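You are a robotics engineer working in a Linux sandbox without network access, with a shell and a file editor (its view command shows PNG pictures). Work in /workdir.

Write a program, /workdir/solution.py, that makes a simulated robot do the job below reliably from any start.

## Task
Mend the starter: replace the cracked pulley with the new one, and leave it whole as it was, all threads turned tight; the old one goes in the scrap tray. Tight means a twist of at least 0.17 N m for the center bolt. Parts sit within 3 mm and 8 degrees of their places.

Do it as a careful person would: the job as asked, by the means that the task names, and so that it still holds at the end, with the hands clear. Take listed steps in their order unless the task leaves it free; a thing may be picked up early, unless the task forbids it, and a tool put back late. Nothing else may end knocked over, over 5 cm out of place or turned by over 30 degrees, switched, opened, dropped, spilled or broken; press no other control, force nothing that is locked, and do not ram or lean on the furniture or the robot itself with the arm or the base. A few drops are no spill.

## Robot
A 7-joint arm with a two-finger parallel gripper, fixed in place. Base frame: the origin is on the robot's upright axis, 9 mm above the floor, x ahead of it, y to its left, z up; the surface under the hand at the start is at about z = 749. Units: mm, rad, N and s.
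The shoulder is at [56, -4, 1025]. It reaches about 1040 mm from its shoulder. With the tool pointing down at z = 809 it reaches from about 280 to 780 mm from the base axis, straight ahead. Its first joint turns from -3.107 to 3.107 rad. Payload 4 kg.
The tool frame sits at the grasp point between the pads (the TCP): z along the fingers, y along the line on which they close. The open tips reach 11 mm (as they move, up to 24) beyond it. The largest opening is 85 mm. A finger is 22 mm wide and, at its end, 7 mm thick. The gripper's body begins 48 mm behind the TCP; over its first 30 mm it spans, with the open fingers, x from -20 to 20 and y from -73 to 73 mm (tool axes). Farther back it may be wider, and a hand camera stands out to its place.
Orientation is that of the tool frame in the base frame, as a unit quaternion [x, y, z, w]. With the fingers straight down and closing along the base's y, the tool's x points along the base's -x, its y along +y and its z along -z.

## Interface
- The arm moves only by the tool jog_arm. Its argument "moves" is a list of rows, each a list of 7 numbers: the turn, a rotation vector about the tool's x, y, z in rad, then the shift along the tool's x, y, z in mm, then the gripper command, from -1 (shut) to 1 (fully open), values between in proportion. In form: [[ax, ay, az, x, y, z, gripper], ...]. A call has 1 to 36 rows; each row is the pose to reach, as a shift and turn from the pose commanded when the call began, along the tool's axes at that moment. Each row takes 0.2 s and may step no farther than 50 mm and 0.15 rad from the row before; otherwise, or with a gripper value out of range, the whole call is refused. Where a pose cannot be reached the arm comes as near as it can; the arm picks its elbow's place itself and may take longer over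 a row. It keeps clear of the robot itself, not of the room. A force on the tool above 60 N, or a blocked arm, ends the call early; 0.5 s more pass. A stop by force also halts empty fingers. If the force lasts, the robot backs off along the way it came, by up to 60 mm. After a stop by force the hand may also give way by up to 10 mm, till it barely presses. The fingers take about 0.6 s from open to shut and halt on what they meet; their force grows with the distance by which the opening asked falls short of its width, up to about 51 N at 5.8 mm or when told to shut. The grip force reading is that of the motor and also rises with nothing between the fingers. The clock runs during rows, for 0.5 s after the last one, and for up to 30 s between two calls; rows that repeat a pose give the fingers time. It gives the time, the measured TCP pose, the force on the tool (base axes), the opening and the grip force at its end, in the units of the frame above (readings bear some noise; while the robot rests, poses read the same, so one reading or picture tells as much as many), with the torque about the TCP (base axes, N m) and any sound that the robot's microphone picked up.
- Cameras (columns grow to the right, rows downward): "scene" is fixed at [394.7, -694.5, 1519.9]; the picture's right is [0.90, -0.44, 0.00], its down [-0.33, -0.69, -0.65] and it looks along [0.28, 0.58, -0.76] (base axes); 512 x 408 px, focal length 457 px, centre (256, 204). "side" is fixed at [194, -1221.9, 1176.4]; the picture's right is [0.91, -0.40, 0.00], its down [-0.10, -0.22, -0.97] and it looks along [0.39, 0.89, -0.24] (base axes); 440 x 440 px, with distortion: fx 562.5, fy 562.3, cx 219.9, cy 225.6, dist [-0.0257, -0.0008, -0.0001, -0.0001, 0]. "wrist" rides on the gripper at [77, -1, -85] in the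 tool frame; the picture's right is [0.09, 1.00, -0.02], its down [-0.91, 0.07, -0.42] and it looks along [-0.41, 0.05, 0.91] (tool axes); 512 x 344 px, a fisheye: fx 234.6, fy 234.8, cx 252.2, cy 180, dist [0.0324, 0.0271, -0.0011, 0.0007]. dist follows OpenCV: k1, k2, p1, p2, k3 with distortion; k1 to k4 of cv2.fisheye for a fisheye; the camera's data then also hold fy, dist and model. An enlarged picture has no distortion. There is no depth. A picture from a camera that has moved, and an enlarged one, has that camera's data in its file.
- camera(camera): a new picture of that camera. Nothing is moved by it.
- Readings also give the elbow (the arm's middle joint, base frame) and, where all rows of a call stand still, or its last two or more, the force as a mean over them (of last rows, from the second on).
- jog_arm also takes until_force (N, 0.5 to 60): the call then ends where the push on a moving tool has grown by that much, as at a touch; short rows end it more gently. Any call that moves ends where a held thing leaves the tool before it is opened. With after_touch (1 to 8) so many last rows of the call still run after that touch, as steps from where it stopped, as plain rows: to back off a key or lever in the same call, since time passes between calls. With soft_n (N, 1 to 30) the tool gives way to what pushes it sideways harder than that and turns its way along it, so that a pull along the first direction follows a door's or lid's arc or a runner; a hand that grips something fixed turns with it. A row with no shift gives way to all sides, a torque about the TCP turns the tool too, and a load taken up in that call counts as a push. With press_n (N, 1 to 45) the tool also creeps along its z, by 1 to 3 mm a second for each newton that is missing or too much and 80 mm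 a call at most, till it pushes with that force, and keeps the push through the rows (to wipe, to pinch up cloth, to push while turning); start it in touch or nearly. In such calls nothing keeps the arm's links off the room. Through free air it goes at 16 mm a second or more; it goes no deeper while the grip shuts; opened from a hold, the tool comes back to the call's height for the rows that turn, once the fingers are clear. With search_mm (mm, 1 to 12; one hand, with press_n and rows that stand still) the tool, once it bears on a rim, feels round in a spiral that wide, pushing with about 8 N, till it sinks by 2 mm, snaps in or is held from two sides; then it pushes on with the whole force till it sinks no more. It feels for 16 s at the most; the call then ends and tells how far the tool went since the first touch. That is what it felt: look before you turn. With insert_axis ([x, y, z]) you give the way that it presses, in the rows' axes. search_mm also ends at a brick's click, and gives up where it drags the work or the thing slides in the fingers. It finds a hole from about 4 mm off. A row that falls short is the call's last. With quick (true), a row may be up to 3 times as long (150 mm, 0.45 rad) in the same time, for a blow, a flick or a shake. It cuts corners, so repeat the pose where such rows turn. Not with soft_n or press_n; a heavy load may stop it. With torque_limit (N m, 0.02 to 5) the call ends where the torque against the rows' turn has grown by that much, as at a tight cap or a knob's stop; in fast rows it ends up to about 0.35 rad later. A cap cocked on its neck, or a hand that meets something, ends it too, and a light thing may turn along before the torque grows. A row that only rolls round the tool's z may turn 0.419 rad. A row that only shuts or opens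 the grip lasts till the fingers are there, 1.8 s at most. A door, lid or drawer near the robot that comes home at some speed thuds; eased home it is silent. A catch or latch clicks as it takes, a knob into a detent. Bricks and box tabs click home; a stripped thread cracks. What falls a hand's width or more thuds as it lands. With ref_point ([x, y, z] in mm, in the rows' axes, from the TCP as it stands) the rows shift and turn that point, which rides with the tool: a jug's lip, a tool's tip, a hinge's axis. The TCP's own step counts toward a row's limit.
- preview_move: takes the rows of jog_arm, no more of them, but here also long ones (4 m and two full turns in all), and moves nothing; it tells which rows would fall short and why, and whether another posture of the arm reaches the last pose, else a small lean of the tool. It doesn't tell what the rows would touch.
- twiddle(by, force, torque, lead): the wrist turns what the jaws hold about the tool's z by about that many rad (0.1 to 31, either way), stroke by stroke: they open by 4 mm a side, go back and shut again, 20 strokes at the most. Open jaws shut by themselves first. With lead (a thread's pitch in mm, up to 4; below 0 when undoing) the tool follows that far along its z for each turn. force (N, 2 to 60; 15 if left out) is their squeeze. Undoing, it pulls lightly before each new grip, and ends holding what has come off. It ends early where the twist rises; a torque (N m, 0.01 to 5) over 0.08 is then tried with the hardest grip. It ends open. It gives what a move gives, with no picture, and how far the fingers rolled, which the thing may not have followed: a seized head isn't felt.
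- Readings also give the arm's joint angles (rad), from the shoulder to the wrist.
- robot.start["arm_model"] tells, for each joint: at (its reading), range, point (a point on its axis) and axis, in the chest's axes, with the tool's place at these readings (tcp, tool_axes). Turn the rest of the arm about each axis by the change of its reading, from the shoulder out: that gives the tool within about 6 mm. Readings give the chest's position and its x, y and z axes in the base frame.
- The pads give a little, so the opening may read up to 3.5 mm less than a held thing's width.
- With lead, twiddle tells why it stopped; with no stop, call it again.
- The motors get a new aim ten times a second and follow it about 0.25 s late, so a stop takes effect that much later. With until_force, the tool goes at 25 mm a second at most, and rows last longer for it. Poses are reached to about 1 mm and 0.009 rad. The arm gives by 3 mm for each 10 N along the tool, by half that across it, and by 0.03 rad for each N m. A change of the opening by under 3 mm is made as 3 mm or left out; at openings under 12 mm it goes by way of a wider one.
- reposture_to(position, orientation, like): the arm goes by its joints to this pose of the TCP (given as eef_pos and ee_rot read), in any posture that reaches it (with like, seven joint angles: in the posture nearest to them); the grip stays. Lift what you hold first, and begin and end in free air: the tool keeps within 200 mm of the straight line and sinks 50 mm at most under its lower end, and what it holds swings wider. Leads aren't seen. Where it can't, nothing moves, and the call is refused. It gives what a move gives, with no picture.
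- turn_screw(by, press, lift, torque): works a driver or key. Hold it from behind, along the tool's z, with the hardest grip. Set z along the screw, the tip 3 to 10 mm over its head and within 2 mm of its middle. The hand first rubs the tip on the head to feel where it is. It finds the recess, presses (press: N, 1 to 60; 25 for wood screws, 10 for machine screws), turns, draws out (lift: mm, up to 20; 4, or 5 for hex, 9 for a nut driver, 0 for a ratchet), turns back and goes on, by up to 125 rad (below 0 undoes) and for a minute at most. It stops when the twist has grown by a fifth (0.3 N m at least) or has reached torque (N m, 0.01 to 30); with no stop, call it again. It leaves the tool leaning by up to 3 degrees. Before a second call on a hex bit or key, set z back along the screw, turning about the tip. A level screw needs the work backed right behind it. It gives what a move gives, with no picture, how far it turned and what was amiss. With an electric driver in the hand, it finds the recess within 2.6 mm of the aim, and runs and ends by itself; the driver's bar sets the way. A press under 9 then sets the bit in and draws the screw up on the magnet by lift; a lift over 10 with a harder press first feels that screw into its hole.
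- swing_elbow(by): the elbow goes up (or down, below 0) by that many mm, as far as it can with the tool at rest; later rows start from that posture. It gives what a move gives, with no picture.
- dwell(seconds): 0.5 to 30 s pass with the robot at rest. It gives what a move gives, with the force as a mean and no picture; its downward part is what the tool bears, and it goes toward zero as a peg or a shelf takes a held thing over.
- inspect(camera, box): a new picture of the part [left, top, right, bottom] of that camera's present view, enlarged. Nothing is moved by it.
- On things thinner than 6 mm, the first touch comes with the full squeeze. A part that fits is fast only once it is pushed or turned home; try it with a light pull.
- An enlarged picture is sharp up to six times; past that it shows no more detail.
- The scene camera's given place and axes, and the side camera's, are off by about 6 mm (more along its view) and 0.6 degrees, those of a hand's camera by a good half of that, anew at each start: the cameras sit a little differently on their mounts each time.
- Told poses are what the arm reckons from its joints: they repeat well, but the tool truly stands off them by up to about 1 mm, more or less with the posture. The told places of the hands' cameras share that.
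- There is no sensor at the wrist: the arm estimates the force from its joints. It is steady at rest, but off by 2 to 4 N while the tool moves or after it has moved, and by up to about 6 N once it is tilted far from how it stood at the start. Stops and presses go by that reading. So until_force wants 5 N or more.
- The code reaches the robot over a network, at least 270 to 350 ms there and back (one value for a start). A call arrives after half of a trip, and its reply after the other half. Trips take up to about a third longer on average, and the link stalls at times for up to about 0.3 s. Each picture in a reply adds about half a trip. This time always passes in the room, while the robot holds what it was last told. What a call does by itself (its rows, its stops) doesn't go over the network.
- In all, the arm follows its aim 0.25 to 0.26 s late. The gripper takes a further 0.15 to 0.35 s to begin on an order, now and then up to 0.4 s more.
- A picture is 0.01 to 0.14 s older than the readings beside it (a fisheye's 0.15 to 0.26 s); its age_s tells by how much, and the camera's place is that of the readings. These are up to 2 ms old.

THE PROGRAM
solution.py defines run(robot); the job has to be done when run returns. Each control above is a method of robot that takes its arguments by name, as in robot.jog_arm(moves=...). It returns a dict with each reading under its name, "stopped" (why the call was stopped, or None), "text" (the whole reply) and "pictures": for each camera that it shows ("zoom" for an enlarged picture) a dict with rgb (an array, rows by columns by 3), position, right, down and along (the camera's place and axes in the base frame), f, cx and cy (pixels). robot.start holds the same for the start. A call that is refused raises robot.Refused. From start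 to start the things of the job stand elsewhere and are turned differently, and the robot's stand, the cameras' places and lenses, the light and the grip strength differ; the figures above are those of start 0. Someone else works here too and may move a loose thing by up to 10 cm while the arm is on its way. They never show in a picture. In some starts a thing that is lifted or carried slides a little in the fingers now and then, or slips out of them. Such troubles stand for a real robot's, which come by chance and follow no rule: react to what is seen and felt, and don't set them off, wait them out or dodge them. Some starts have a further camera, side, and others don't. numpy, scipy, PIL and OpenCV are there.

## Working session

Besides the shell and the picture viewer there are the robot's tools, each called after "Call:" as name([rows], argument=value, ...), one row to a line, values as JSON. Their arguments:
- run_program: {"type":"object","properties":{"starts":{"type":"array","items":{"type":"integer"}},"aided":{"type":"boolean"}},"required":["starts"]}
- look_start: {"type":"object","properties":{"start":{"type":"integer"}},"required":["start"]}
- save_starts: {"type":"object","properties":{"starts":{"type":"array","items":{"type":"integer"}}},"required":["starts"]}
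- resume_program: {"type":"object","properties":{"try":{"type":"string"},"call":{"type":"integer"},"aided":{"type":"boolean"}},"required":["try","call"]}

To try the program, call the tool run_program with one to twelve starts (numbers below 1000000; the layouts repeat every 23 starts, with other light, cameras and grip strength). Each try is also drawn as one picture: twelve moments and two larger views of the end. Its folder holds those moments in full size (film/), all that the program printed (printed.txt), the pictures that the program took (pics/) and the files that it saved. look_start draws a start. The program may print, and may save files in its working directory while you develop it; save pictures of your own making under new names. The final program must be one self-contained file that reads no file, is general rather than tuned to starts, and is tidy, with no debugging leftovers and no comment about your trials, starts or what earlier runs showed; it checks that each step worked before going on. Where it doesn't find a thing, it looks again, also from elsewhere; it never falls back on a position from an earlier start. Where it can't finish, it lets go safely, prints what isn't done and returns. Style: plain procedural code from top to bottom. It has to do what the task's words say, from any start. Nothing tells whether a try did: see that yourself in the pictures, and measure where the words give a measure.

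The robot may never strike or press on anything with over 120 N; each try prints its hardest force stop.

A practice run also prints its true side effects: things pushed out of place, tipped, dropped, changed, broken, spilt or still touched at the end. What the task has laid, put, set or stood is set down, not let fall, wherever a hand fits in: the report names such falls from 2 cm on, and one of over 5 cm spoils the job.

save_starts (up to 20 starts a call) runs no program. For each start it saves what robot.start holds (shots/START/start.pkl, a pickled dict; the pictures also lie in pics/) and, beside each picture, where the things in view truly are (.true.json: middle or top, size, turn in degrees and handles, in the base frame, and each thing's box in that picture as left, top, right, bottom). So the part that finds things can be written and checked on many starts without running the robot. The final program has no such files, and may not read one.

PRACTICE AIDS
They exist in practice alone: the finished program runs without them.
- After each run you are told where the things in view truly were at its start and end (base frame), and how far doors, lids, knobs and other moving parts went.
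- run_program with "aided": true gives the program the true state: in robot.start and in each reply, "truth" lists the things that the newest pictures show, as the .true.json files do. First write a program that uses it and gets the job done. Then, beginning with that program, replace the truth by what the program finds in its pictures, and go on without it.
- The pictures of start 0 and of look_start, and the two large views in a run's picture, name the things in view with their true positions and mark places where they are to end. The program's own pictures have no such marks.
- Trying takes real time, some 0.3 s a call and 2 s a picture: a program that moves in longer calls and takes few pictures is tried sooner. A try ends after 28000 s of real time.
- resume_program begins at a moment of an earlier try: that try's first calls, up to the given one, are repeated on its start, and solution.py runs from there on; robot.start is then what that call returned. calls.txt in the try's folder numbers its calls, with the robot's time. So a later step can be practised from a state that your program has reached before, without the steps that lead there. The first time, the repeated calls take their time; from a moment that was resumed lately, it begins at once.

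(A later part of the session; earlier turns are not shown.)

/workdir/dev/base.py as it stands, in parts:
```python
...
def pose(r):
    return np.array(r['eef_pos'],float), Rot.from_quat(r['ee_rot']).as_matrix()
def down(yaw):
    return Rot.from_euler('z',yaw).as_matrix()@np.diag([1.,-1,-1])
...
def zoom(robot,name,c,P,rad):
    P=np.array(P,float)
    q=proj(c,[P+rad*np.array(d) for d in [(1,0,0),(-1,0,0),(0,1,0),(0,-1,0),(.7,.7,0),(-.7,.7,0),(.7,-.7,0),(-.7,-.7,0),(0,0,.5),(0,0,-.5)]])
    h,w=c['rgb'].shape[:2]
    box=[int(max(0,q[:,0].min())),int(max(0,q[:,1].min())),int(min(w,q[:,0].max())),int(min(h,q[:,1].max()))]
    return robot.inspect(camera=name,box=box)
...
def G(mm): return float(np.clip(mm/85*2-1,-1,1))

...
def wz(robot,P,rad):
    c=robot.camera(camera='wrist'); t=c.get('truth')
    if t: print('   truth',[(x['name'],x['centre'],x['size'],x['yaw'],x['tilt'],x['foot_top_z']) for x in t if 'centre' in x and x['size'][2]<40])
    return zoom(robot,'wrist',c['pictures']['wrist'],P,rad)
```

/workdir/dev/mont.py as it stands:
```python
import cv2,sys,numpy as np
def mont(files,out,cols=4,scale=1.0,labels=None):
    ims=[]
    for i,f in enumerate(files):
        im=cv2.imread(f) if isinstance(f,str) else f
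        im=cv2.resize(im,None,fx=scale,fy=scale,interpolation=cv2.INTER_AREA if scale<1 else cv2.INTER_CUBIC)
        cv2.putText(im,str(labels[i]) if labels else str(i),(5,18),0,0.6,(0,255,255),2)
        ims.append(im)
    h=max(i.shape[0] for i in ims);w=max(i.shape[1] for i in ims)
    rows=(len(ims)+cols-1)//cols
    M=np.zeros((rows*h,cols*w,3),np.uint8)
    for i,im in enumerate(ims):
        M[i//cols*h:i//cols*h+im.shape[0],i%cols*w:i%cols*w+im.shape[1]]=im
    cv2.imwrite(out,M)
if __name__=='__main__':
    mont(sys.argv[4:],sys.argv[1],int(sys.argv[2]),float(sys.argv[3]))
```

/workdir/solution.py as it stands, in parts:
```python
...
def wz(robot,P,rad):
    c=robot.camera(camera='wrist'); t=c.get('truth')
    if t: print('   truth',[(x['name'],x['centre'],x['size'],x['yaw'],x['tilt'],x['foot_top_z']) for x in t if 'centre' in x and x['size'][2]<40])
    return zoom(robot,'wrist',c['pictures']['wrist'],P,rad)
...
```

View /workdir/dev/a.png

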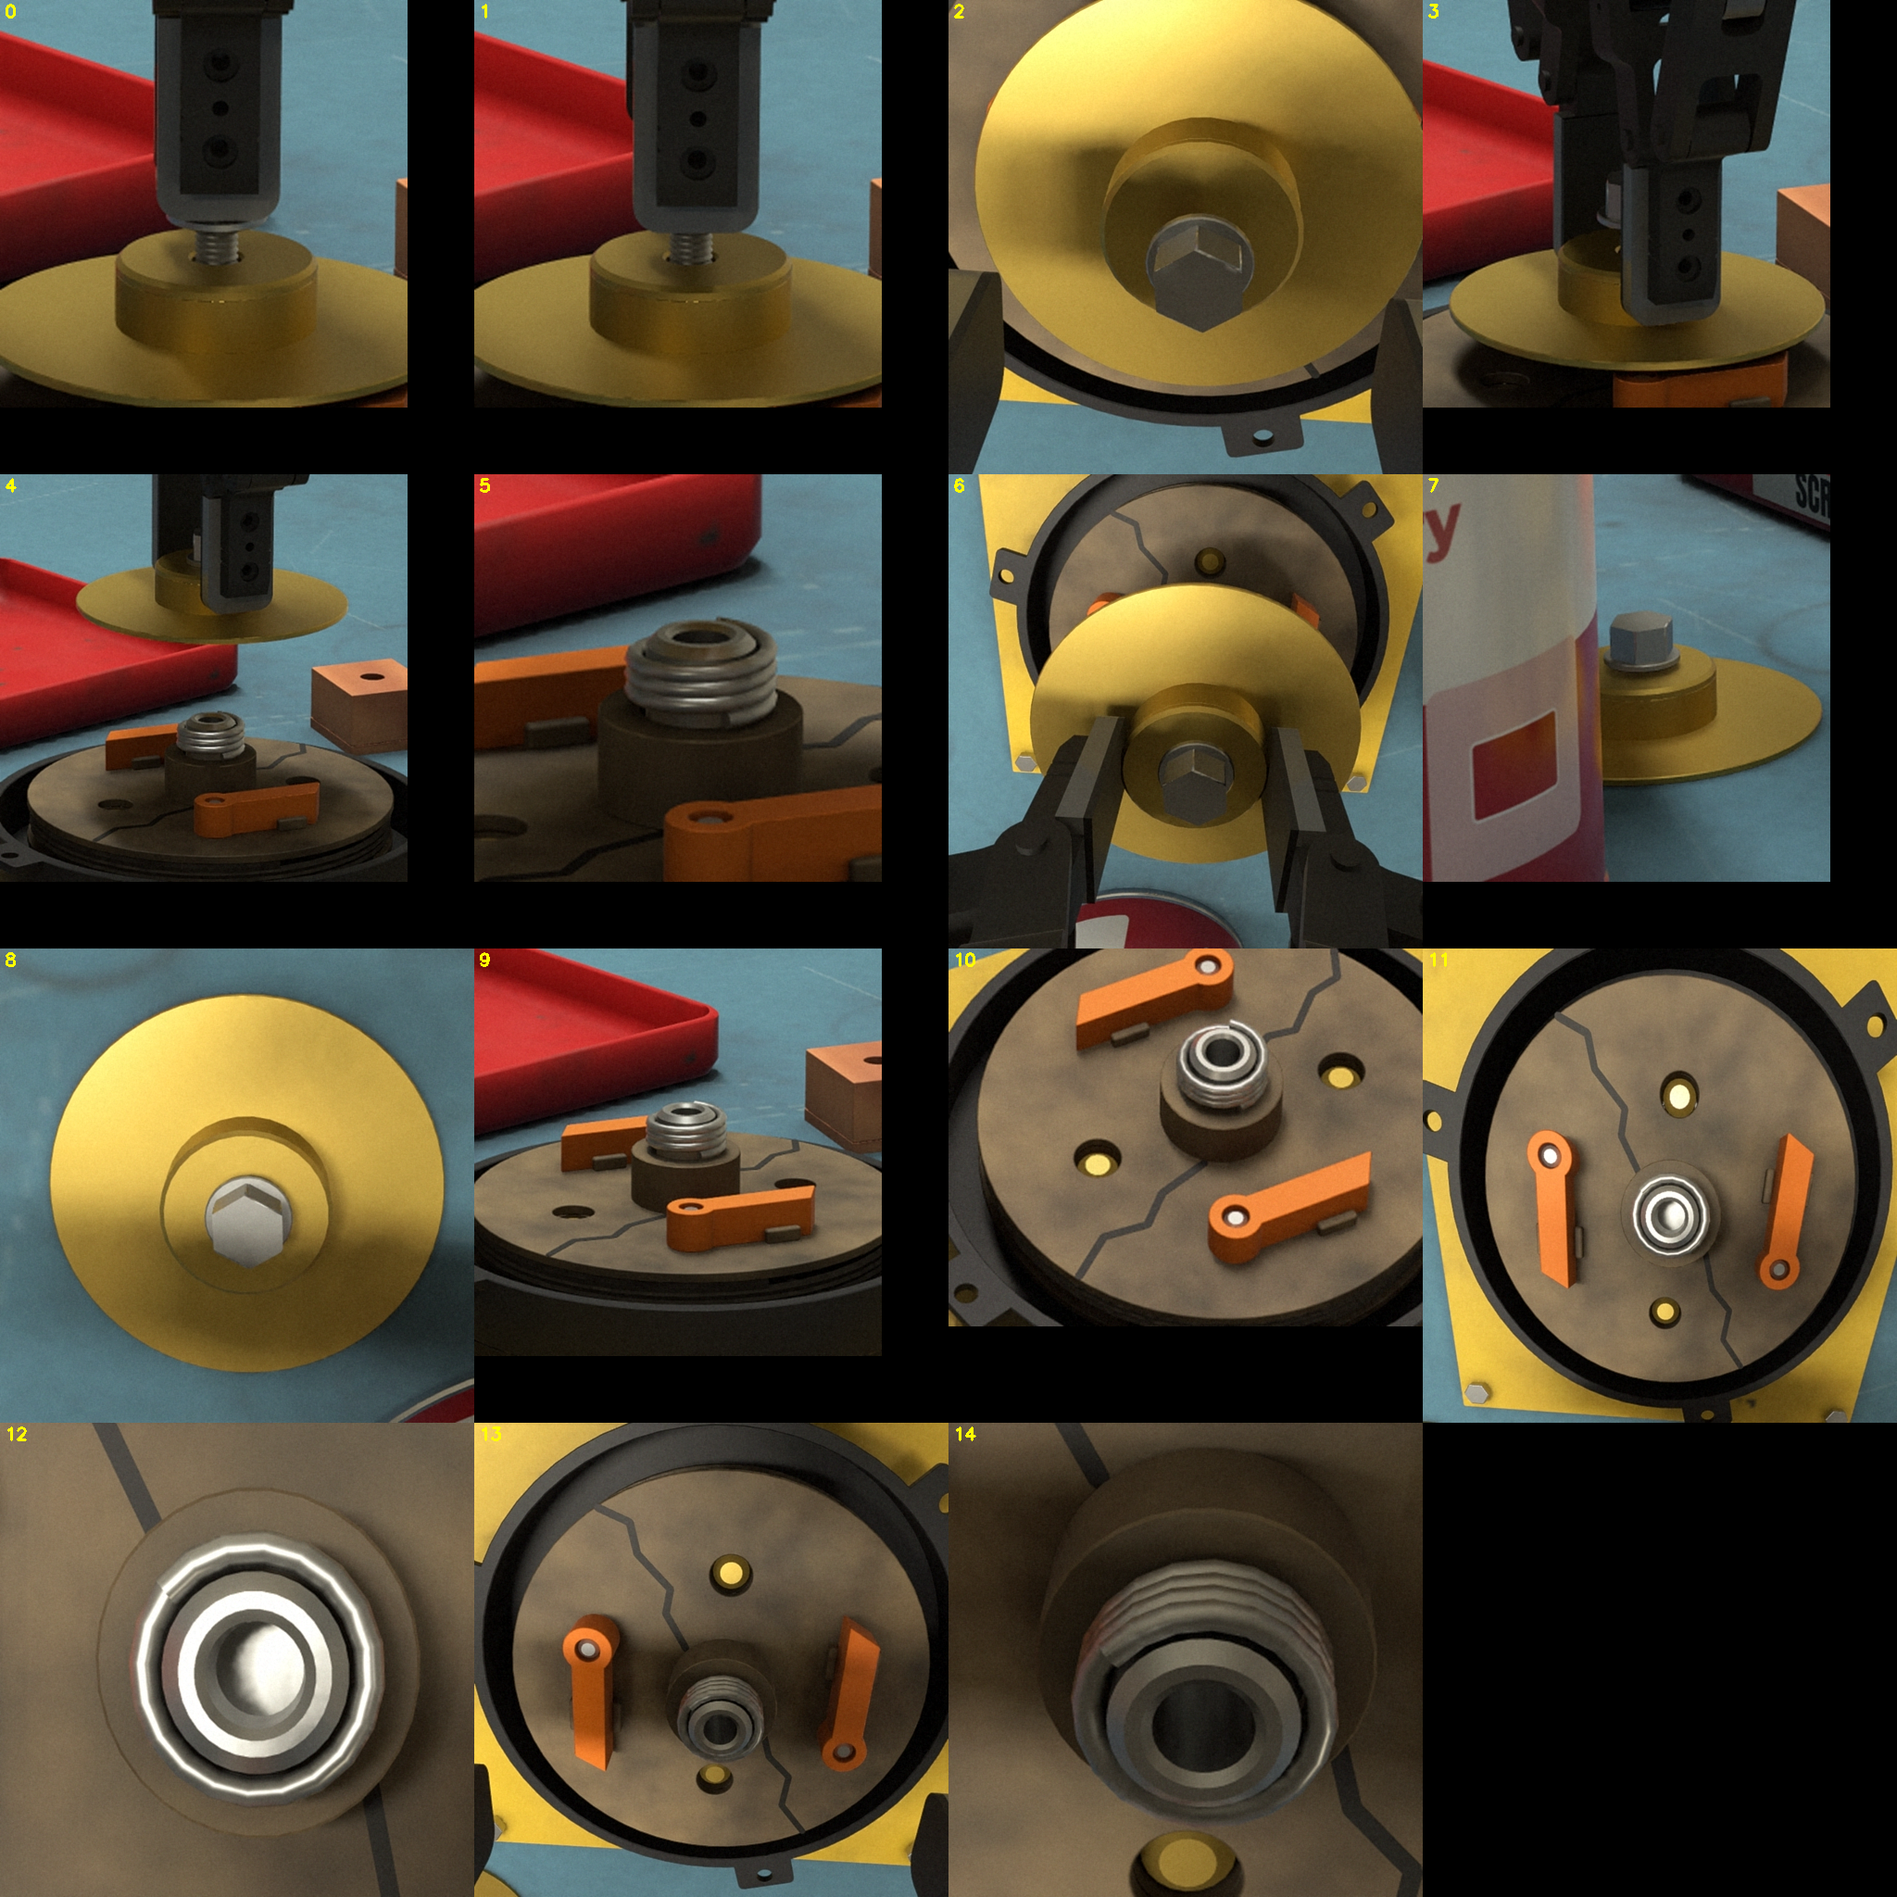

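```bash
cd /workdir; tail -2 runs/005_start0/calls.txt; sed -i "s/^    if t: print('   truth'.*/    if t: print('   truth',[(x['name'][:9],x['centre'],x['yaw'],x['tilt']) for x in t if 'centre' in x and np.linalg.norm(np.array(x['centre'])-P)<rad+20])/" dev/base.py
cat dev/base.py > solution.py; cat >> solution.py <<'E'
def run(robot):
    r=robot.dwell(seconds=0.5)
    p,R=pose(r)
    rng=np.random.default_rng(0)
    def mv(d,n,rep=0,**kw):
        nonlocal p,r
        d=np.array(d,float)
        rows=[[0,0,0,*map(float,R.T@d*k/n),1.] for k in range(1,n+1)]
        rows+=[rows[-1]]*rep
        t=r['time_s']
        r=robot.jog_arm(moves=rows,**kw); p=p+d
        q,Q=pose(r)
        print(d,n,rep,kw,'err',np.round(q-p,1),np.round(Rot.from_matrix(Q@R.T).as_rotvec()*1000),r['ft_force'],round(r['time_s']-t,1),r['stopped'])
    for i in range(3): mv([0,0,0],1)
    for i in range(2):
        r=robot.dwell(seconds=1); print('dwell',np.round(pose(r)[0]-p,1))
    for d in [(0,0,30),(-40,0,0),(0,40,0),(40,0,0),(0,-40,0),(0,0,-30)]:
        mv(d,2); mv([0,0,0],1); r=robot.dwell(seconds=1); print('dwell',np.round(pose(r)[0]-p,1))
    for d in [(0,0,30),(-40,0,0),(0,40,0),(40,0,0),(0,-40,0),(0,0,-30)]:
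        mv(d,10,3)
    for d in [(0.3,0,0)]*4+[(0,0.3,0)]*4+[(-0.5,0,0)]*3+[(0,0,1)]*4: mv(d,1)
    for d in [(0,0,10),(0,0,-10)]*3: mv(d,10,until_force=8)
E
```

```text
56 276.9 s camera
57 277.4 s inspect
```

Call:
resume_program(try="005_start0", call=53)

```text
start 0: the program ran to its end; ended at 362 s after 51 calls; force stops 0; side effects: none; picture: runs/006_start0/film.png
truly, at the start (base frame, mm): new pulley middle [638.0, -400.0, 764.0], turned 13.0 degrees; starter pawl middle [666.0, -261.0, 795.0], turned -93.0 degrees; pawl retainer middle [665.0, -225.0, 810.0], turned -93.0 degrees; center bolt middle [665.0, -225.0, 814.0], turned -93.0 degrees; cracked pulley middle [665.0, -225.0, 789.0], turned -93.0 degrees; scrap tray top [683.0, 38.0, 753.0], turned -73.0 degrees; paint can middle [411.0, -184.0, 826.0], turned 20.0 degrees; scrap tray middle [683.0, 38.0, 760.0], turned -73.0 degrees
truly, at the end (base frame, mm): new pulley middle [638.0, -400.0, 764.0], turned 13.0 degrees; starter pawl middle [666.0, -261.0, 795.0], turned -93.0 degrees; starter pawl middle [664.0, -189.0, 795.0], turned 87.0 degrees; friction spring middle [665.0, -225.0, 809.0], turned -93.0 degrees; pawl retainer middle [520.0, -99.0, 756.0], turned -93.0 degrees; center bolt middle [521.0, -100.0, 762.0], turned 63.0 degrees; cracked pulley middle [665.0, -225.0, 789.0], turned -93.0 degrees; scrap tray top [683.0, 38.0, 753.0], turned -73.0 degrees; paint can middle [411.0, -184.0, 826.0], turned 20.0 degrees; scrap tray middle [683.0, 38.0, 760.0], turned -73.0 degrees; mineral spirits bottle middle [833.0, -489.0, 869.0], turned -79.0 degrees; leaflet middle [993.0, -156.0, 878.0], turned -90.0 degrees
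2.2, -1.1, 2.4] 1.0 None
dwell [ 0.  -0.4  0.1]
[  0.   0. -30.] 2 0 {} err [ 0.7 -0.7 -0.4] [0. 2. 0.] [-1.7, 1.3, 1.7] 1.3 None
[0. 0. 0.] 1 0 {} err [ 0.6 -0.8  0.1] [0. 0. 0.] [-1.6, 1.3, 1.8] 1.0 None
dwell [ 0.6 -0.8  0. ]
[ 0.  0. 30.] 10 3 {} err [ 0.3 -0.2  0.1] [0. 0. 0.] [-1.6, 0.2, 2.1] 3.4 None
[-40.   0.   0.] 10 3 {} err [ 1.2 -0.5  0. ] [0. 0. 0.] [0.1, -1.7, 0.7] 3.4 None
[ 0. 40.  0.] 10 3 {} err [ 0.  -0.8  0.1] [0. 0. 0.] [-0.6, -0.5, 2.6] 3.4 None
[40.  0.  0.] 10 3 {} err [-0.5 -0.4 -0.2] [0. 0. 0.] [-0.5, -0.8, 1.3] 3.4 None
[  0. -40.   0.] 10 3 {} err [ 0.1 -0.8  0.2] [0. 0. 0.] [-1.4, 1.2, 1.4] 3.4 None
[  0.   0. -30.] 10 3 {} err [ 0.2 -0.4  0. ] [0. 0. 0.] [-1.6, -0.5, 0.7] 3.5 None
[0.3 0.  0. ] 1 0 {} err [ 0.  -0.4  0.1] [0. 0. 0.] [-1.6, -0.5, 0.8] 1.1 None
[0.3 0.  0. ] 1 0 {} err [-0.3 -0.4  0.1] [0. 0. 0.] [-1.6, -0.5, 0.8] 1.0 None
[0.3 0.  0. ] 1 0 {} err [ 0.5 -1.   0.1] [0. 2. 0.] [-1.6, -0.2, 0.1] 1.2 None
[0.3 0.  0. ] 1 0 {} err [ 0.3 -1.1  0.2] [0. 0. 0.] [-1.6, -0.2, 0.1] 1.0 None
[0.  0.3 0. ] 1 0 {} err [ 0.7 -0.2  0.2] [0. 0. 0.] [-1.5, 0.0, 0.2] 1.0 None
[0.  0.3 0. ] 1 0 {} err [ 0.6 -0.7  0.1] [0. 0. 0.] [-1.5, 0.0, 0.1] 1.1 None
[0.  0.3 0. ] 1 0 {} err [ 0.6 -1.   0.1] [0. 0. 0.] [-1.6, -0.1, 0.1] 1.0 None
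[0.  0.3 0. ] 1 0 {} err [ 0.6 -1.3  0.1] [0. 0. 0.] [-1.5, -0.1, 0.1] 1.1 None
[-0.5  0.   0. ] 1 0 {} err [ 0.2 -0.7  0.3] [0. 0. 0.] [-1.3, -0.1, 0.2] 1.0 None
[-0.5  0.   0. ] 1 0 {} err [ 0.6 -0.7  0.1] [0. 0. 0.] [-1.3, -0.1, 0.2] 1.0 None
[-0.5  0.   0. ] 1 0 {} err [ 0.5 -0.1  0.4] [0. 0. 0.] [-0.5, -0.3, 0.2] 1.2 None
[0. 0. 1.] 1 0 {} err [ 0.3 -0.3  0.3] [0. 0. 0.] [-0.7, -0.6, 0.3] 1.0 None
[0. 0. 1.] 1 0 {} err [ 0.6 -0.5  0.6] [0. 0. 0.] [-0.7, -0.4, 0.2] 1.0 None
[0. 0. 1.] 1 0 {} err [ 0.4 -0.3  0.3] [0. 0. 0.] [-0.3, -0.6, 0.4] 1.0 None
[0. 0. 1.] 1 0 {} err [ 0.5 -0.4 -0.5] [0. 0. 0.] [-0.4, -0.5, 0.4] 1.0 None
[ 0.  0. 10.] 10 0 {'until_force': 8} err [ 0.2 -0.   0. ] [0. 0. 0.] [-0.2, 1.0, 0.6] 2.9 None
[  0.   0. -10.] 10 0 {'until_force': 8} err [ 0.4 -0.7 -0.2] [0. 0. 0.] [-0.7, 0.9, 1.3] 2.8 None
[ 0.  0. 10.] 10 0 {'until_force': 8} err [ 0.5 -0.3 -0.2] [0. 0. 0.] [-0.1, 0.6, 1.2] 2.9 None
[  0.   0. -10.] 10 0 {'until_force': 8} err [ 0.7 -0.3  0.1] [0. 0. 0.] [0.5, 0.6, 1.0] 2.8 None
[ 0.  0. 10.] 10 0 {'until_force': 8} err [ 0.6 -0.1 -0.2] [0. 0. 0.] [-1.1, 0.0, 0.6] 2.9 None
[  0.   0. -10.] 10 0 {'until_force': 8} err [ 0.5 -0.4  0.3] [0. 2. 0.] [-1.6, 0.0, 1.4] 2.8 None
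```

```bash
cd /workdir; cat >> dev/base.py <<'E'
S={}
def init(robot):
    S['robot']=robot; r=robot.dwell(seconds=0.5); S['r']=r; S['p'],S['R']=pose(r); S['g']=G(r['opening']) if r['grip_force']<5 else -1
def mv(p=None,yaw=None,g=None,step=30,tag=None,R=None,**kw):
    robot=S['robot']
    p=S['p'].copy() if p is None else np.array(p,float)
    if R is None: R=S['R'] if yaw is None else down(yaw)
    if g is not None: S['g']=G(g)
    d=S['R'].T@(p-S['p']); w=Rot.from_matrix(S['R'].T@R).as_rotvec()
    n=int(max(1,np.ceil(np.linalg.norm(d)/step),np.ceil(np.linalg.norm(w)/0.14))); n=min(n,36)
    r=robot.jog_arm(moves=[[*map(float,w*k/n),*map(float,d*k/n),S['g']] for k in range(1,n+1)],**kw)
    q,Q=pose(r); S['r']=r
    if r['stopped'] or np.linalg.norm(q-p)>2.5 or 'press_n' in kw: S['p'],S['R']=q,Q
    else:
        S['p']=p+0.3*(q-p); S['R']=R@Rot.from_rotvec(0.3*Rot.from_matrix(R.T@Q).as_rotvec()).as_matrix()
    if tag or r['stopped']:
        extra=[l for l in r['text'].split('\n') if not l.startswith(('chest','elbow','joint','time_s','eef_pos','ee_rot','ft_force','torque','opening','grip_force','mean force'))]
        print('##',tag,r['time_s'],r['eef_pos'],'F',r['ft_force'],'op',r['opening'],r['grip_force'],'q',r['joint angles'][2],r['joint angles'][6],[e[:90] for e in extra])
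    return r
def up(h,**kw): return mv(S['p']+[0,0,h],**kw)
E
cat dev/base.py > solution.py; cat >> solution.py <<'E'
def run(robot):
    init(robot); rad=np.radians
    side=robot.camera(camera='side')['pictures']['side']; scene=robot.camera(camera='scene')['pictures']['scene']
    C=np.array([665,-225,0.])
    mv(C+[0,0,850],rad(-3),40); mv(C+[0,0,830.5],step=5); mv(g=0,tag='grip spring'); zoom(robot,'side',side,C+[0,0,810],30)
    up(25,step=3,tag='lift'); wz(robot,S['p']-[0,0,20],25)
    P=np.array([540,-330,0.]); mv(P+[0,0,855]); mv(P+[0,0,785]); mv(P+[0,0,770],step=1,until_force=5,tag='set spring'); mv(g=40); up(40); wz(robot,P+[0,0,755],25)
    up(50)
    A=np.array([666,-261,0.]); mv(A+[0,0,850],g=22); mv(A+[0,0,819],step=4,until_force=6,tag='at pawl'); wz(robot,A+[0,0,798],30); mv(g=0,tag='grip pawl'); zoom(robot,'side',side,A+[0,0,800],35)
    up(4,step=1,tag='l1'); up(16,step=2,tag='l2'); wz(robot,S['p']-[0,0,20],30); zoom(robot,'side',side,A+[0,0,810],35)
    up(-26,step=1,until_force=6,tag='pawl back'); mv(g=22); wz(robot,A+[0,0,798],30); up(50)
    mv(C+[0,0,860],rad(87),50); mv(C+[0,0,817],step=4,until_force=6,tag='at hub'); mv(g=0,tag='grip hub'); zoom(robot,'side',side,C+[0,0,800],70)
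    up(5,step=1,tag='l1'); up(25,step=2,tag='l2'); up(25,step=3,tag='l3'); zoom(robot,'side',side,C+[0,0,810],80); wz(robot,S['p']-[0,0,25],70)
    T=np.array([683,38,0.]); mv(T+[0,0,S['p'][2]],step=15,tag='tray'); mv(T+[0,0,810],step=10); mv(T+[0,0,785],step=1,until_force=6,tag='set'); mv(g=60); up(60); wz(robot,T+[0,0,770],90)
    mv(C+[-70,0,860],rad(-3),85); wz(robot,C+[0,0,780],70); zoom(robot,'side',side,C+[0,0,790],70); zoom(robot,'scene',scene,C+[0,0,780],70)
    mv(C+[0,0,860]); wz(robot,C+[0,0,790],50)
    N=np.array([638,-400,0.]); mv(N+[-70,0,830]); wz(robot,N+[0,0,765],65)
    mv(N+[0,0,830]); wz(robot,N+[0,0,765],65)
E
```

```text
(no output)
```

Call:
resume_program(try="005_start0", call=53, aided=true)

```text
start 0: the program ran to its end; ended at 369 s after 65 calls; force stops 0; side effects: none; picture: runs/007_start0/film.png
truly, at the start (base frame, mm): new pulley middle [638.0, -400.0, 764.0], turned 13.0 degrees; starter pawl middle [666.0, -261.0, 795.0], turned -93.0 degrees; pawl retainer middle [665.0, -225.0, 810.0], turned -93.0 degrees; center bolt middle [665.0, -225.0, 814.0], turned -93.0 degrees; cracked pulley middle [665.0, -225.0, 789.0], turned -93.0 degrees; scrap tray top [683.0, 38.0, 753.0], turned -73.0 degrees; paint can middle [411.0, -184.0, 826.0], turned 20.0 degrees; scrap tray middle [683.0, 38.0, 760.0], turned -73.0 degrees
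truly, at the end (base frame, mm): new pulley middle [638.0, -400.0, 764.0], turned 13.0 degrees; starter pawl middle [684.0, 3.0, 774.0], turned -93.0 degrees; starter pawl middle [682.0, 74.0, 774.0], turned 87.0 degrees; friction spring middle [540.0, -330.0, 755.0], turned -93.0 degrees; pawl retainer middle [520.0, -99.0, 756.0], turned -93.0 degrees; center bolt middle [521.0, -100.0, 762.0], turned 63.0 degrees; cracked pulley middle [683.0, 38.0, 768.0], turned -93.0 degrees; scrap tray top [683.0, 38.0, 753.0], turned -73.0 degrees; mineral spirits bottle middle [833.0, -489.0, 869.0], turned -79.0 degrees; paint can middle [411.0, -184.0, 826.0], turned 20.0 degrees; leaflet middle [993.0, -156.0, 878.0], turned -90.0 degrees; scrap tray middle [683.0, 38.0, 760.0], turned -73.0 degrees
.7 [665.4, -225.5, 830.5] F [-0.3, 0.0, 3.2] op 21.8 50.9 q 0.04 0.328 []
## lift 285.7 [665.6, -225.1, 855.3] F [-0.9, 1.1, 0.9] op 21.8 50.5 q 0.04 0.328 []
   truth [('friction ', [665.0, -225.0, 834.0], -93.0, 0)]
## set spring 294.0 [540.1, -330.4, 776.0] F [0.4, -0.1, 2.0] op 21.8 50.4 q 0.026 0.572 ['stopped in row 15: the force on the tool changed by as much as was asked; the commanded po']
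   truth [('friction ', [540.0, -330.0, 755.0], -93.0, 0)]
## at pawl 303.3 [666.1, -261.3, 821.7] F [-3.0, 0.7, 6.1] op 21.8 0.5 q 0.037 0.377 []
   truth [('starter p', [666.0, -261.0, 795.0], -93.0, 0), ('cracked p', [665.0, -225.0, 789.0], -93.0, 0)]
## grip pawl 305.7 [666.4, -261.0, 821.2] F [-1.3, 0.8, 4.7] op 8.9 50.9 q 0.035 0.379 []
## l1 308.0 [666.3, -261.2, 823.1] F [-2.0, 0.4, 2.6] op 8.9 50.7 q 0.035 0.377 []
## l2 310.7 [666.3, -260.7, 839.7] F [-1.7, 0.0, 3.1] op 8.9 50.9 q 0.035 0.377 []
   truth [('starter p', [666.0, -260.0, 814.0], -93.0, 0), ('cracked p', [665.0, -225.0, 789.0], -93.0, 0)]
## pawl back 317.9 [666.2, -261.7, 821.2] F [-0.5, 0.0, 3.1] op 8.9 50.2 q 0.035 0.379 ['stopped in row 25: the force on the tool changed by as much as was asked; the commanded po']
   truth [('starter p', [666.0, -260.0, 795.0], -93.0, 0), ('cracked p', [665.0, -225.0, 789.0], -93.0, 0)]
## at hub 327.9 [664.7, -224.7, 816.0] F [-0.4, 0.5, 2.0] op 50.3 0.2 q -0.274 1.735 []
## grip hub 330.1 [665.0, -224.4, 816.7] F [-0.6, 0.0, 1.9] op 29.6 50.9 q -0.274 1.735 []
## l1 332.4 [665.0, -224.4, 820.7] F [-0.5, 0.5, -1.0] op 29.6 50.4 q -0.276 1.735 []
## l2 335.8 [664.8, -224.7, 846.0] F [-1.9, -0.3, -1.0] op 29.6 50.8 q -0.279 1.74 []
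## l3 338.6 [665.6, -225.2, 871.5] F [0.3, -1.9, -2.0] op 29.6 51.3 q -0.283 1.749 []
   truth [('starter p', [666.0, -261.0, 850.0], -93.0, 0), ('starter p', [665.0, -190.0, 850.0], 87.0, 0), ('cracked p', [665.0, -225.0, 843.0], -93.0, 0)]
## tray 344.5 [681.8, 37.5, 870.5] F [0.0, 0.2, -1.4] op 29.6 51.0 q -0.274 1.319 []
## set 351.4 [683.2, 38.0, 795.9] F [-0.6, 0.3, 2.9] op 29.6 51.2 q -0.26 1.302 ['stopped in row 19: the force on the tool changed by as much as was asked; the commanded po']
   truth [('starter p', [684.0, 3.0, 774.0], -93.0, 0), ('starter p', [682.0, 74.0, 774.0], 87.0, 0), ('cracked p', [683.0, 38.0, 768.0], -93.0, 0), ('scrap tra', [683.0, 38.0, 760.0], -73.0, 0)]
   truth []
   truth []
   truth [('new pulle', [638.0, -400.0, 764.0], 13.0, 0)]
   truth [('new pulle', [638.0, -400.0, 764.0], 13.0, 0)]
```

```bash
cd /workdir; P=runs/007_start0/pics; grep -o 'stopped in row.*' runs/005_start0/printed.txt | head -1; ls $P | grep zoom.png | tr '\n' ' '; python3 dev/mont.py dev/a.png 5 0.8 $(ls $P/*zoom.png)
```

```text
stopped in row 6: the force on the tool changed by as much as was asked; the commanded pose now lies on the row's line, as far along as the tool got STOP stopped in row 6: the force on the tool changed by as much as was asked; the commanded pose now lies on the row's line, as far along as the tool got
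071_zoom.png 074_zoom.png 082_zoom.png 087_zoom.png 089_zoom.png 094_zoom.png 095_zoom.png 099_zoom.png 105_zoom.png 109_zoom.png 111_zoom.png 119_zoom.png 122_zoom.png 123_zoom.png 124_zoom.png 127_zoom.png 131_zoom.png 134_zoom.png 
```

View /workdir/dev/a.png

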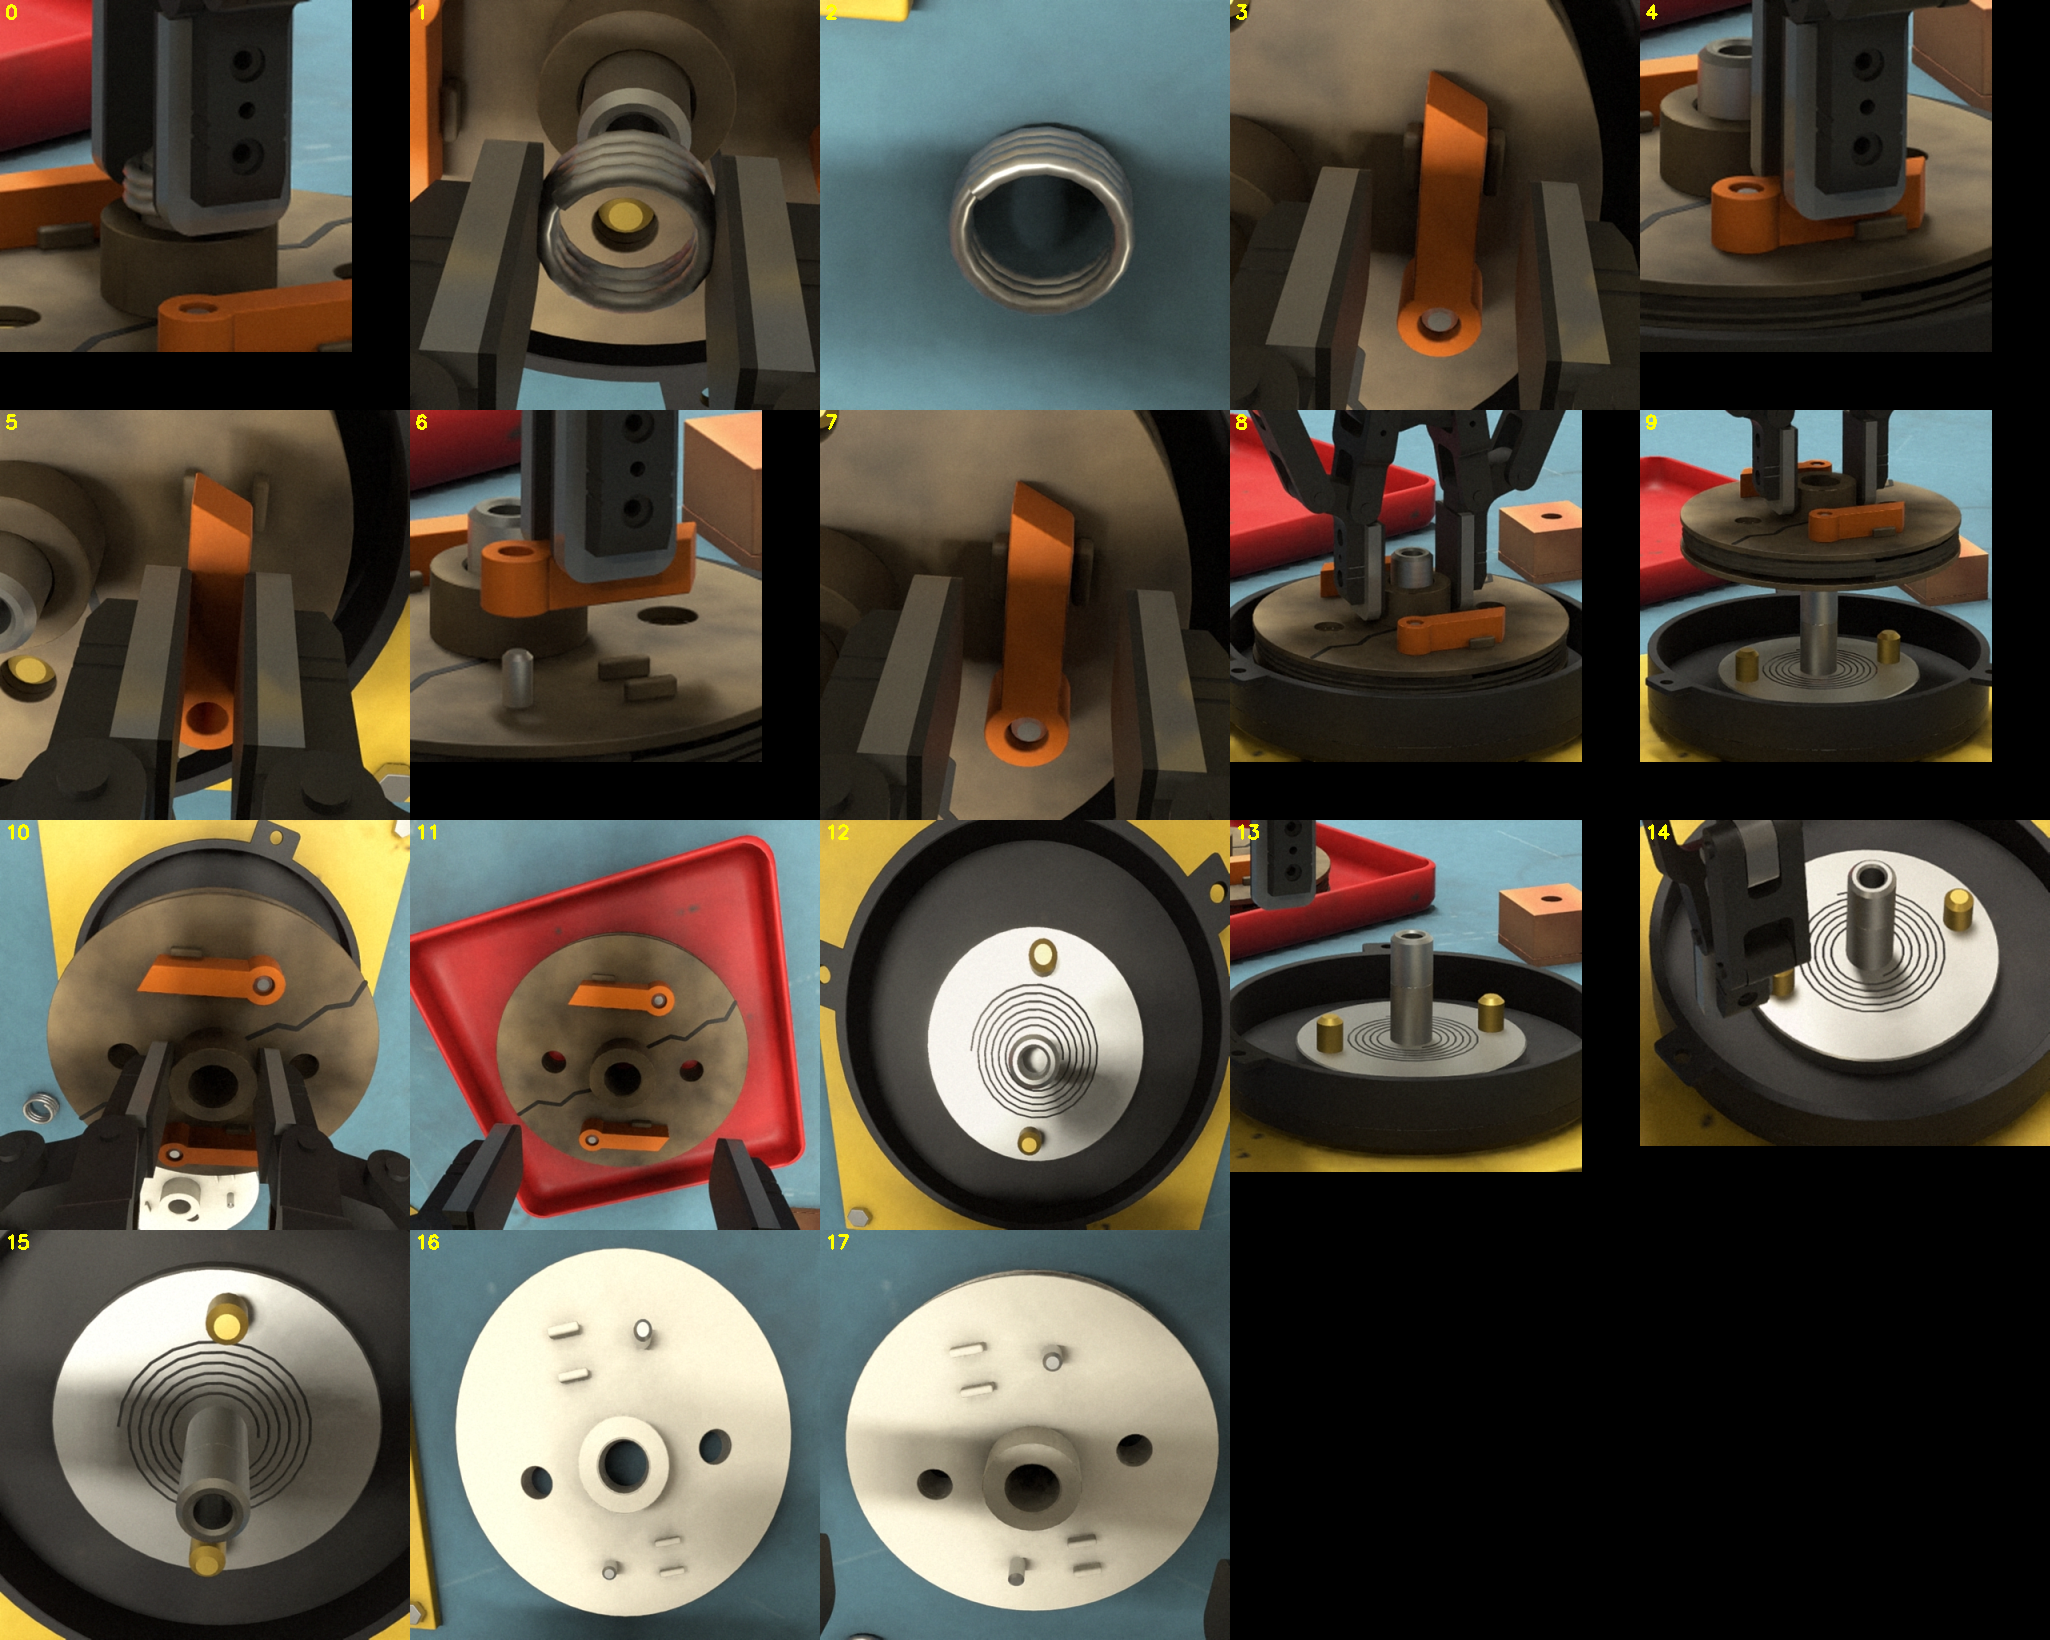

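```bash
cd /workdir; mkdir -p src; cat > src/10_head.py <<'E'
"""Replace the cracked pulley of a recoil starter. Units: mm, rad, N, s."""
import cv2
import numpy as np
from scipy import ndimage
from scipy.optimize import least_squares
from scipy.spatial.transform import Rotation

SHOULDER = np.array([60.0, 0.0, 1025.0])
UPPER_ARM, FOREARM, HAND = 421.0, 314.0, 310.0
UP = np.array([0.0, 0.0, 1.0])

S = {}


def wrap(angle, period=2 * np.pi):
    return (angle + period / 2) % period - period / 2


def turn(vector):
    return Rotation.from_rotvec(vector).as_matrix()


def turn_of(matrix):
    return Rotation.from_matrix(matrix).as_rotvec()


def heading(matrix):
    return np.arctan2(matrix[1, 0], matrix[0, 0])


def bearing(point):
    return np.arctan2(point[1] - SHOULDER[1], point[0] - SHOULDER[0])


def span(a, b):
    return np.hypot(a[0] - b[0], a[1] - b[1])


def at(point, z):
    return np.array([point[0], point[1], z], float)


def toward(angle):
    return np.array([np.cos(angle), np.sin(angle), 0.0])


def downward(yaw, lean=0.0):
    """Tool axes with the fingers down and the hand camera toward yaw."""
    return turn(UP * yaw) @ turn([0, -lean, 0]) @ np.diag([1.0, -1.0, -1.0])

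E
cat > src/20_cam.py <<'E'

# ---------------------------------------------------------------- cameras

def view_of(picture):
    """A picture with its camera's data in the form that the rest works with."""
    axes = np.array([picture["right"], picture["down"], picture["along"]], float).T
    return {"rgb": np.asarray(picture["rgb"], np.uint8), "eye": np.array(picture["position"], float),
            "axes": turn(turn_of(axes)), "f": np.array([picture["f"], picture.get("fy", picture["f"])]),
            "c": np.array([picture["cx"], picture["cy"]]) - 0.5,
            "dist": picture.get("dist"), "model": picture.get("model")}


def project(view, points):
    local = (np.asarray(points, float) - view["eye"]) @ view["axes"]
    flat, depth = local[..., :2], local[..., 2:]
    if view["model"] == "fisheye":
        radius = np.linalg.norm(flat, axis=-1, keepdims=True) + 1e-9
        angle = np.arctan2(radius, depth)
        flat = flat / radius * angle * np.polyval([*view["dist"][::-1], 1], angle ** 2)
    else:
        flat = flat / np.maximum(depth, 1e-3)
        if view["model"]:
            square = np.minimum((flat ** 2).sum(-1, keepdims=True), 1)
            flat = flat * (1 + view["dist"][0] * square + view["dist"][1] * square ** 2)
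    return view["c"] + view["f"] * flat


def sample(image, pixels, border=cv2.BORDER_CONSTANT):
    return cv2.remap(image, pixels.astype(np.float32), None, cv2.INTER_LINEAR, borderMode=border)


def inside(view, pixels, margin=2):
    height, width = view["rgb"].shape[:2]
    return ((pixels >= margin) & (pixels <= [width - 1 - margin, height - 1 - margin])).all(-1)


def level_grid(centre, half, step):
    """Points of a level square round centre, indexed [along y, along x]."""
    count = int(round(half / step))
    offsets = np.arange(-count, count + 1) * float(step)
    x, y = np.meshgrid(offsets, offsets)
    return np.dstack([x, y, 0 * x]) + centre

E
cat > dev/collect.py <<'E'

def ceiling(point):
    reach = span(point, SHOULDER)
    stretched = np.sqrt(max(730.0 ** 2 - reach ** 2, 0.0))
    folded = np.sqrt(max(UPPER_ARM ** 2 - (reach - 0.91 * FOREARM) ** 2, 0.0)) + 0.41 * FOREARM
    return SHOULDER[2] - HAND + (min(stretched, folded) if reach < 660 else stretched)

def note(reply):
    S["reply"] = reply
    return np.array(reply["eef_pos"], float), Rotation.from_quat(reply["ee_rot"]).as_matrix()

def follow(poses, **options):
    while poses:
        part, poses = poses[:20], poses[20:]
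        rows = [[*map(float, turn_of(S["axes"].T @ axes)), *map(float, S["axes"].T @ (place - S["place"])), S["grip"]] for place, axes in part]
        reply = S["robot"].jog_arm(moves=rows, **options)
        place, axes = note(reply)
        miss = place - part[-1][0]
        if reply["stopped"] or np.linalg.norm(miss) > 4:
            S["place"], S["axes"] = place, axes
            print('SHORT', reply['text'])
            return False
        S["place"] = part[-1][0] + 0.25 * miss
        S["axes"] = part[-1][1] @ turn(0.25 * turn_of(part[-1][1].T @ axes))
    return True

def move(place, axes, pace=35):
    a, b = S['place'], np.array(place, float)
    ya = bearing(a) + S['reply']['joint angles'][6]; ya += wrap(heading(S['axes']) - ya)
    yb = bearing(b) + wrap(heading(axes) - bearing(b))
    la, lb = turn(-UP*ya) @ S['axes'], turn(-UP*yb) @ axes
    w = turn_of(la.T @ lb)
    n = int(np.ceil(1.3*max(np.linalg.norm(b-a)/pace, (abs(yb-ya)+np.linalg.norm(w))/0.14, 1)))
    ts = np.arange(1, n+1)/n; ts = ts - 0.3*np.sin(2*np.pi*ts)/(2*np.pi)
    poses = [(a+(b-a)*t, turn(UP*(ya+(yb-ya)*t)) @ la @ turn(w*t)) for t in ts]
    return follow(poses + poses[-1:])

def closeup(centre, radius):
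    lens = dict(S["lens"], eye=S["place"] + S["axes"] @ S["lens"]["eye"], axes=S["axes"] @ S["lens"]["axes"])
    pixels = project(lens, [centre + radius * toward(a) for a in np.arange(12) * np.pi / 6])
    size = lens["rgb"].shape[1::-1]
    box = [*np.clip(pixels.min(0), 0, size), *np.clip(pixels.max(0), 0, size)]
    return S["robot"].inspect(camera="wrist", box=[int(v) for v in box])

def run(robot):
    S['robot']=robot; S['place'],S['axes']=note(robot.start); S['grip']=1.0
    lens=view_of(robot.start['pictures']['wrist'])
    S['lens']=dict(lens,eye=S['axes'].T@(lens['eye']-S['place']),axes=S['axes'].T@lens['axes'])
    t=[t for t in robot.start['truth'] if t['name']=='pawl retainer'][0]
    import json; json.dump(robot.start['truth'],open('truth.json','w'))
    C=at(t['centre'],t['foot_top_z'][0]+2); az=bearing(C)
    move(at(S['place'],max(S['place'][2],min(1190,ceiling(S['place'])-30))),S['axes'])
    side=1 if bearing(S['place'])>az else -1
    for i,a in enumerate([az+.55*side,az-.55*side,az]):
        p=at(SHOULDER+540*toward(a),1200); R=downward(a,.55)
        if i==0:
            r=robot.reposture_to(position=p.tolist(),orientation=Rotation.from_matrix(R).as_quat().tolist(),like=[a,.2,0,1.3,0,1.1,0]); S['place'],S['axes']=note(r); print(r['joint angles'],r['time_s'])
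        move(p,R)
        robot.camera(camera='wrist')
        if i==1: robot.camera(camera='scene')
    p=SHOULDER+min(span(C,SHOULDER),600)*toward(az); move(at(p,min(1150,ceiling(p))),downward(az))
    p=C-30*toward(az); move(at(p,min(ceiling(p),C[2]+150)),downward(az)); closeup(C,85)
    robot.camera(camera='wrist')
    for rel,sh in [(1.8,(0,30)),(0,(-45,0)),(-1.8,(0,-30))]:
        R=downward(az+rel); move(C+UP*65+R@[*sh,0],R); closeup(C,60)
        print(S['reply']['joint angles'])
E
cat src/10_head.py src/20_cam.py dev/collect.py > solution.py
```

```text
(no output)
```

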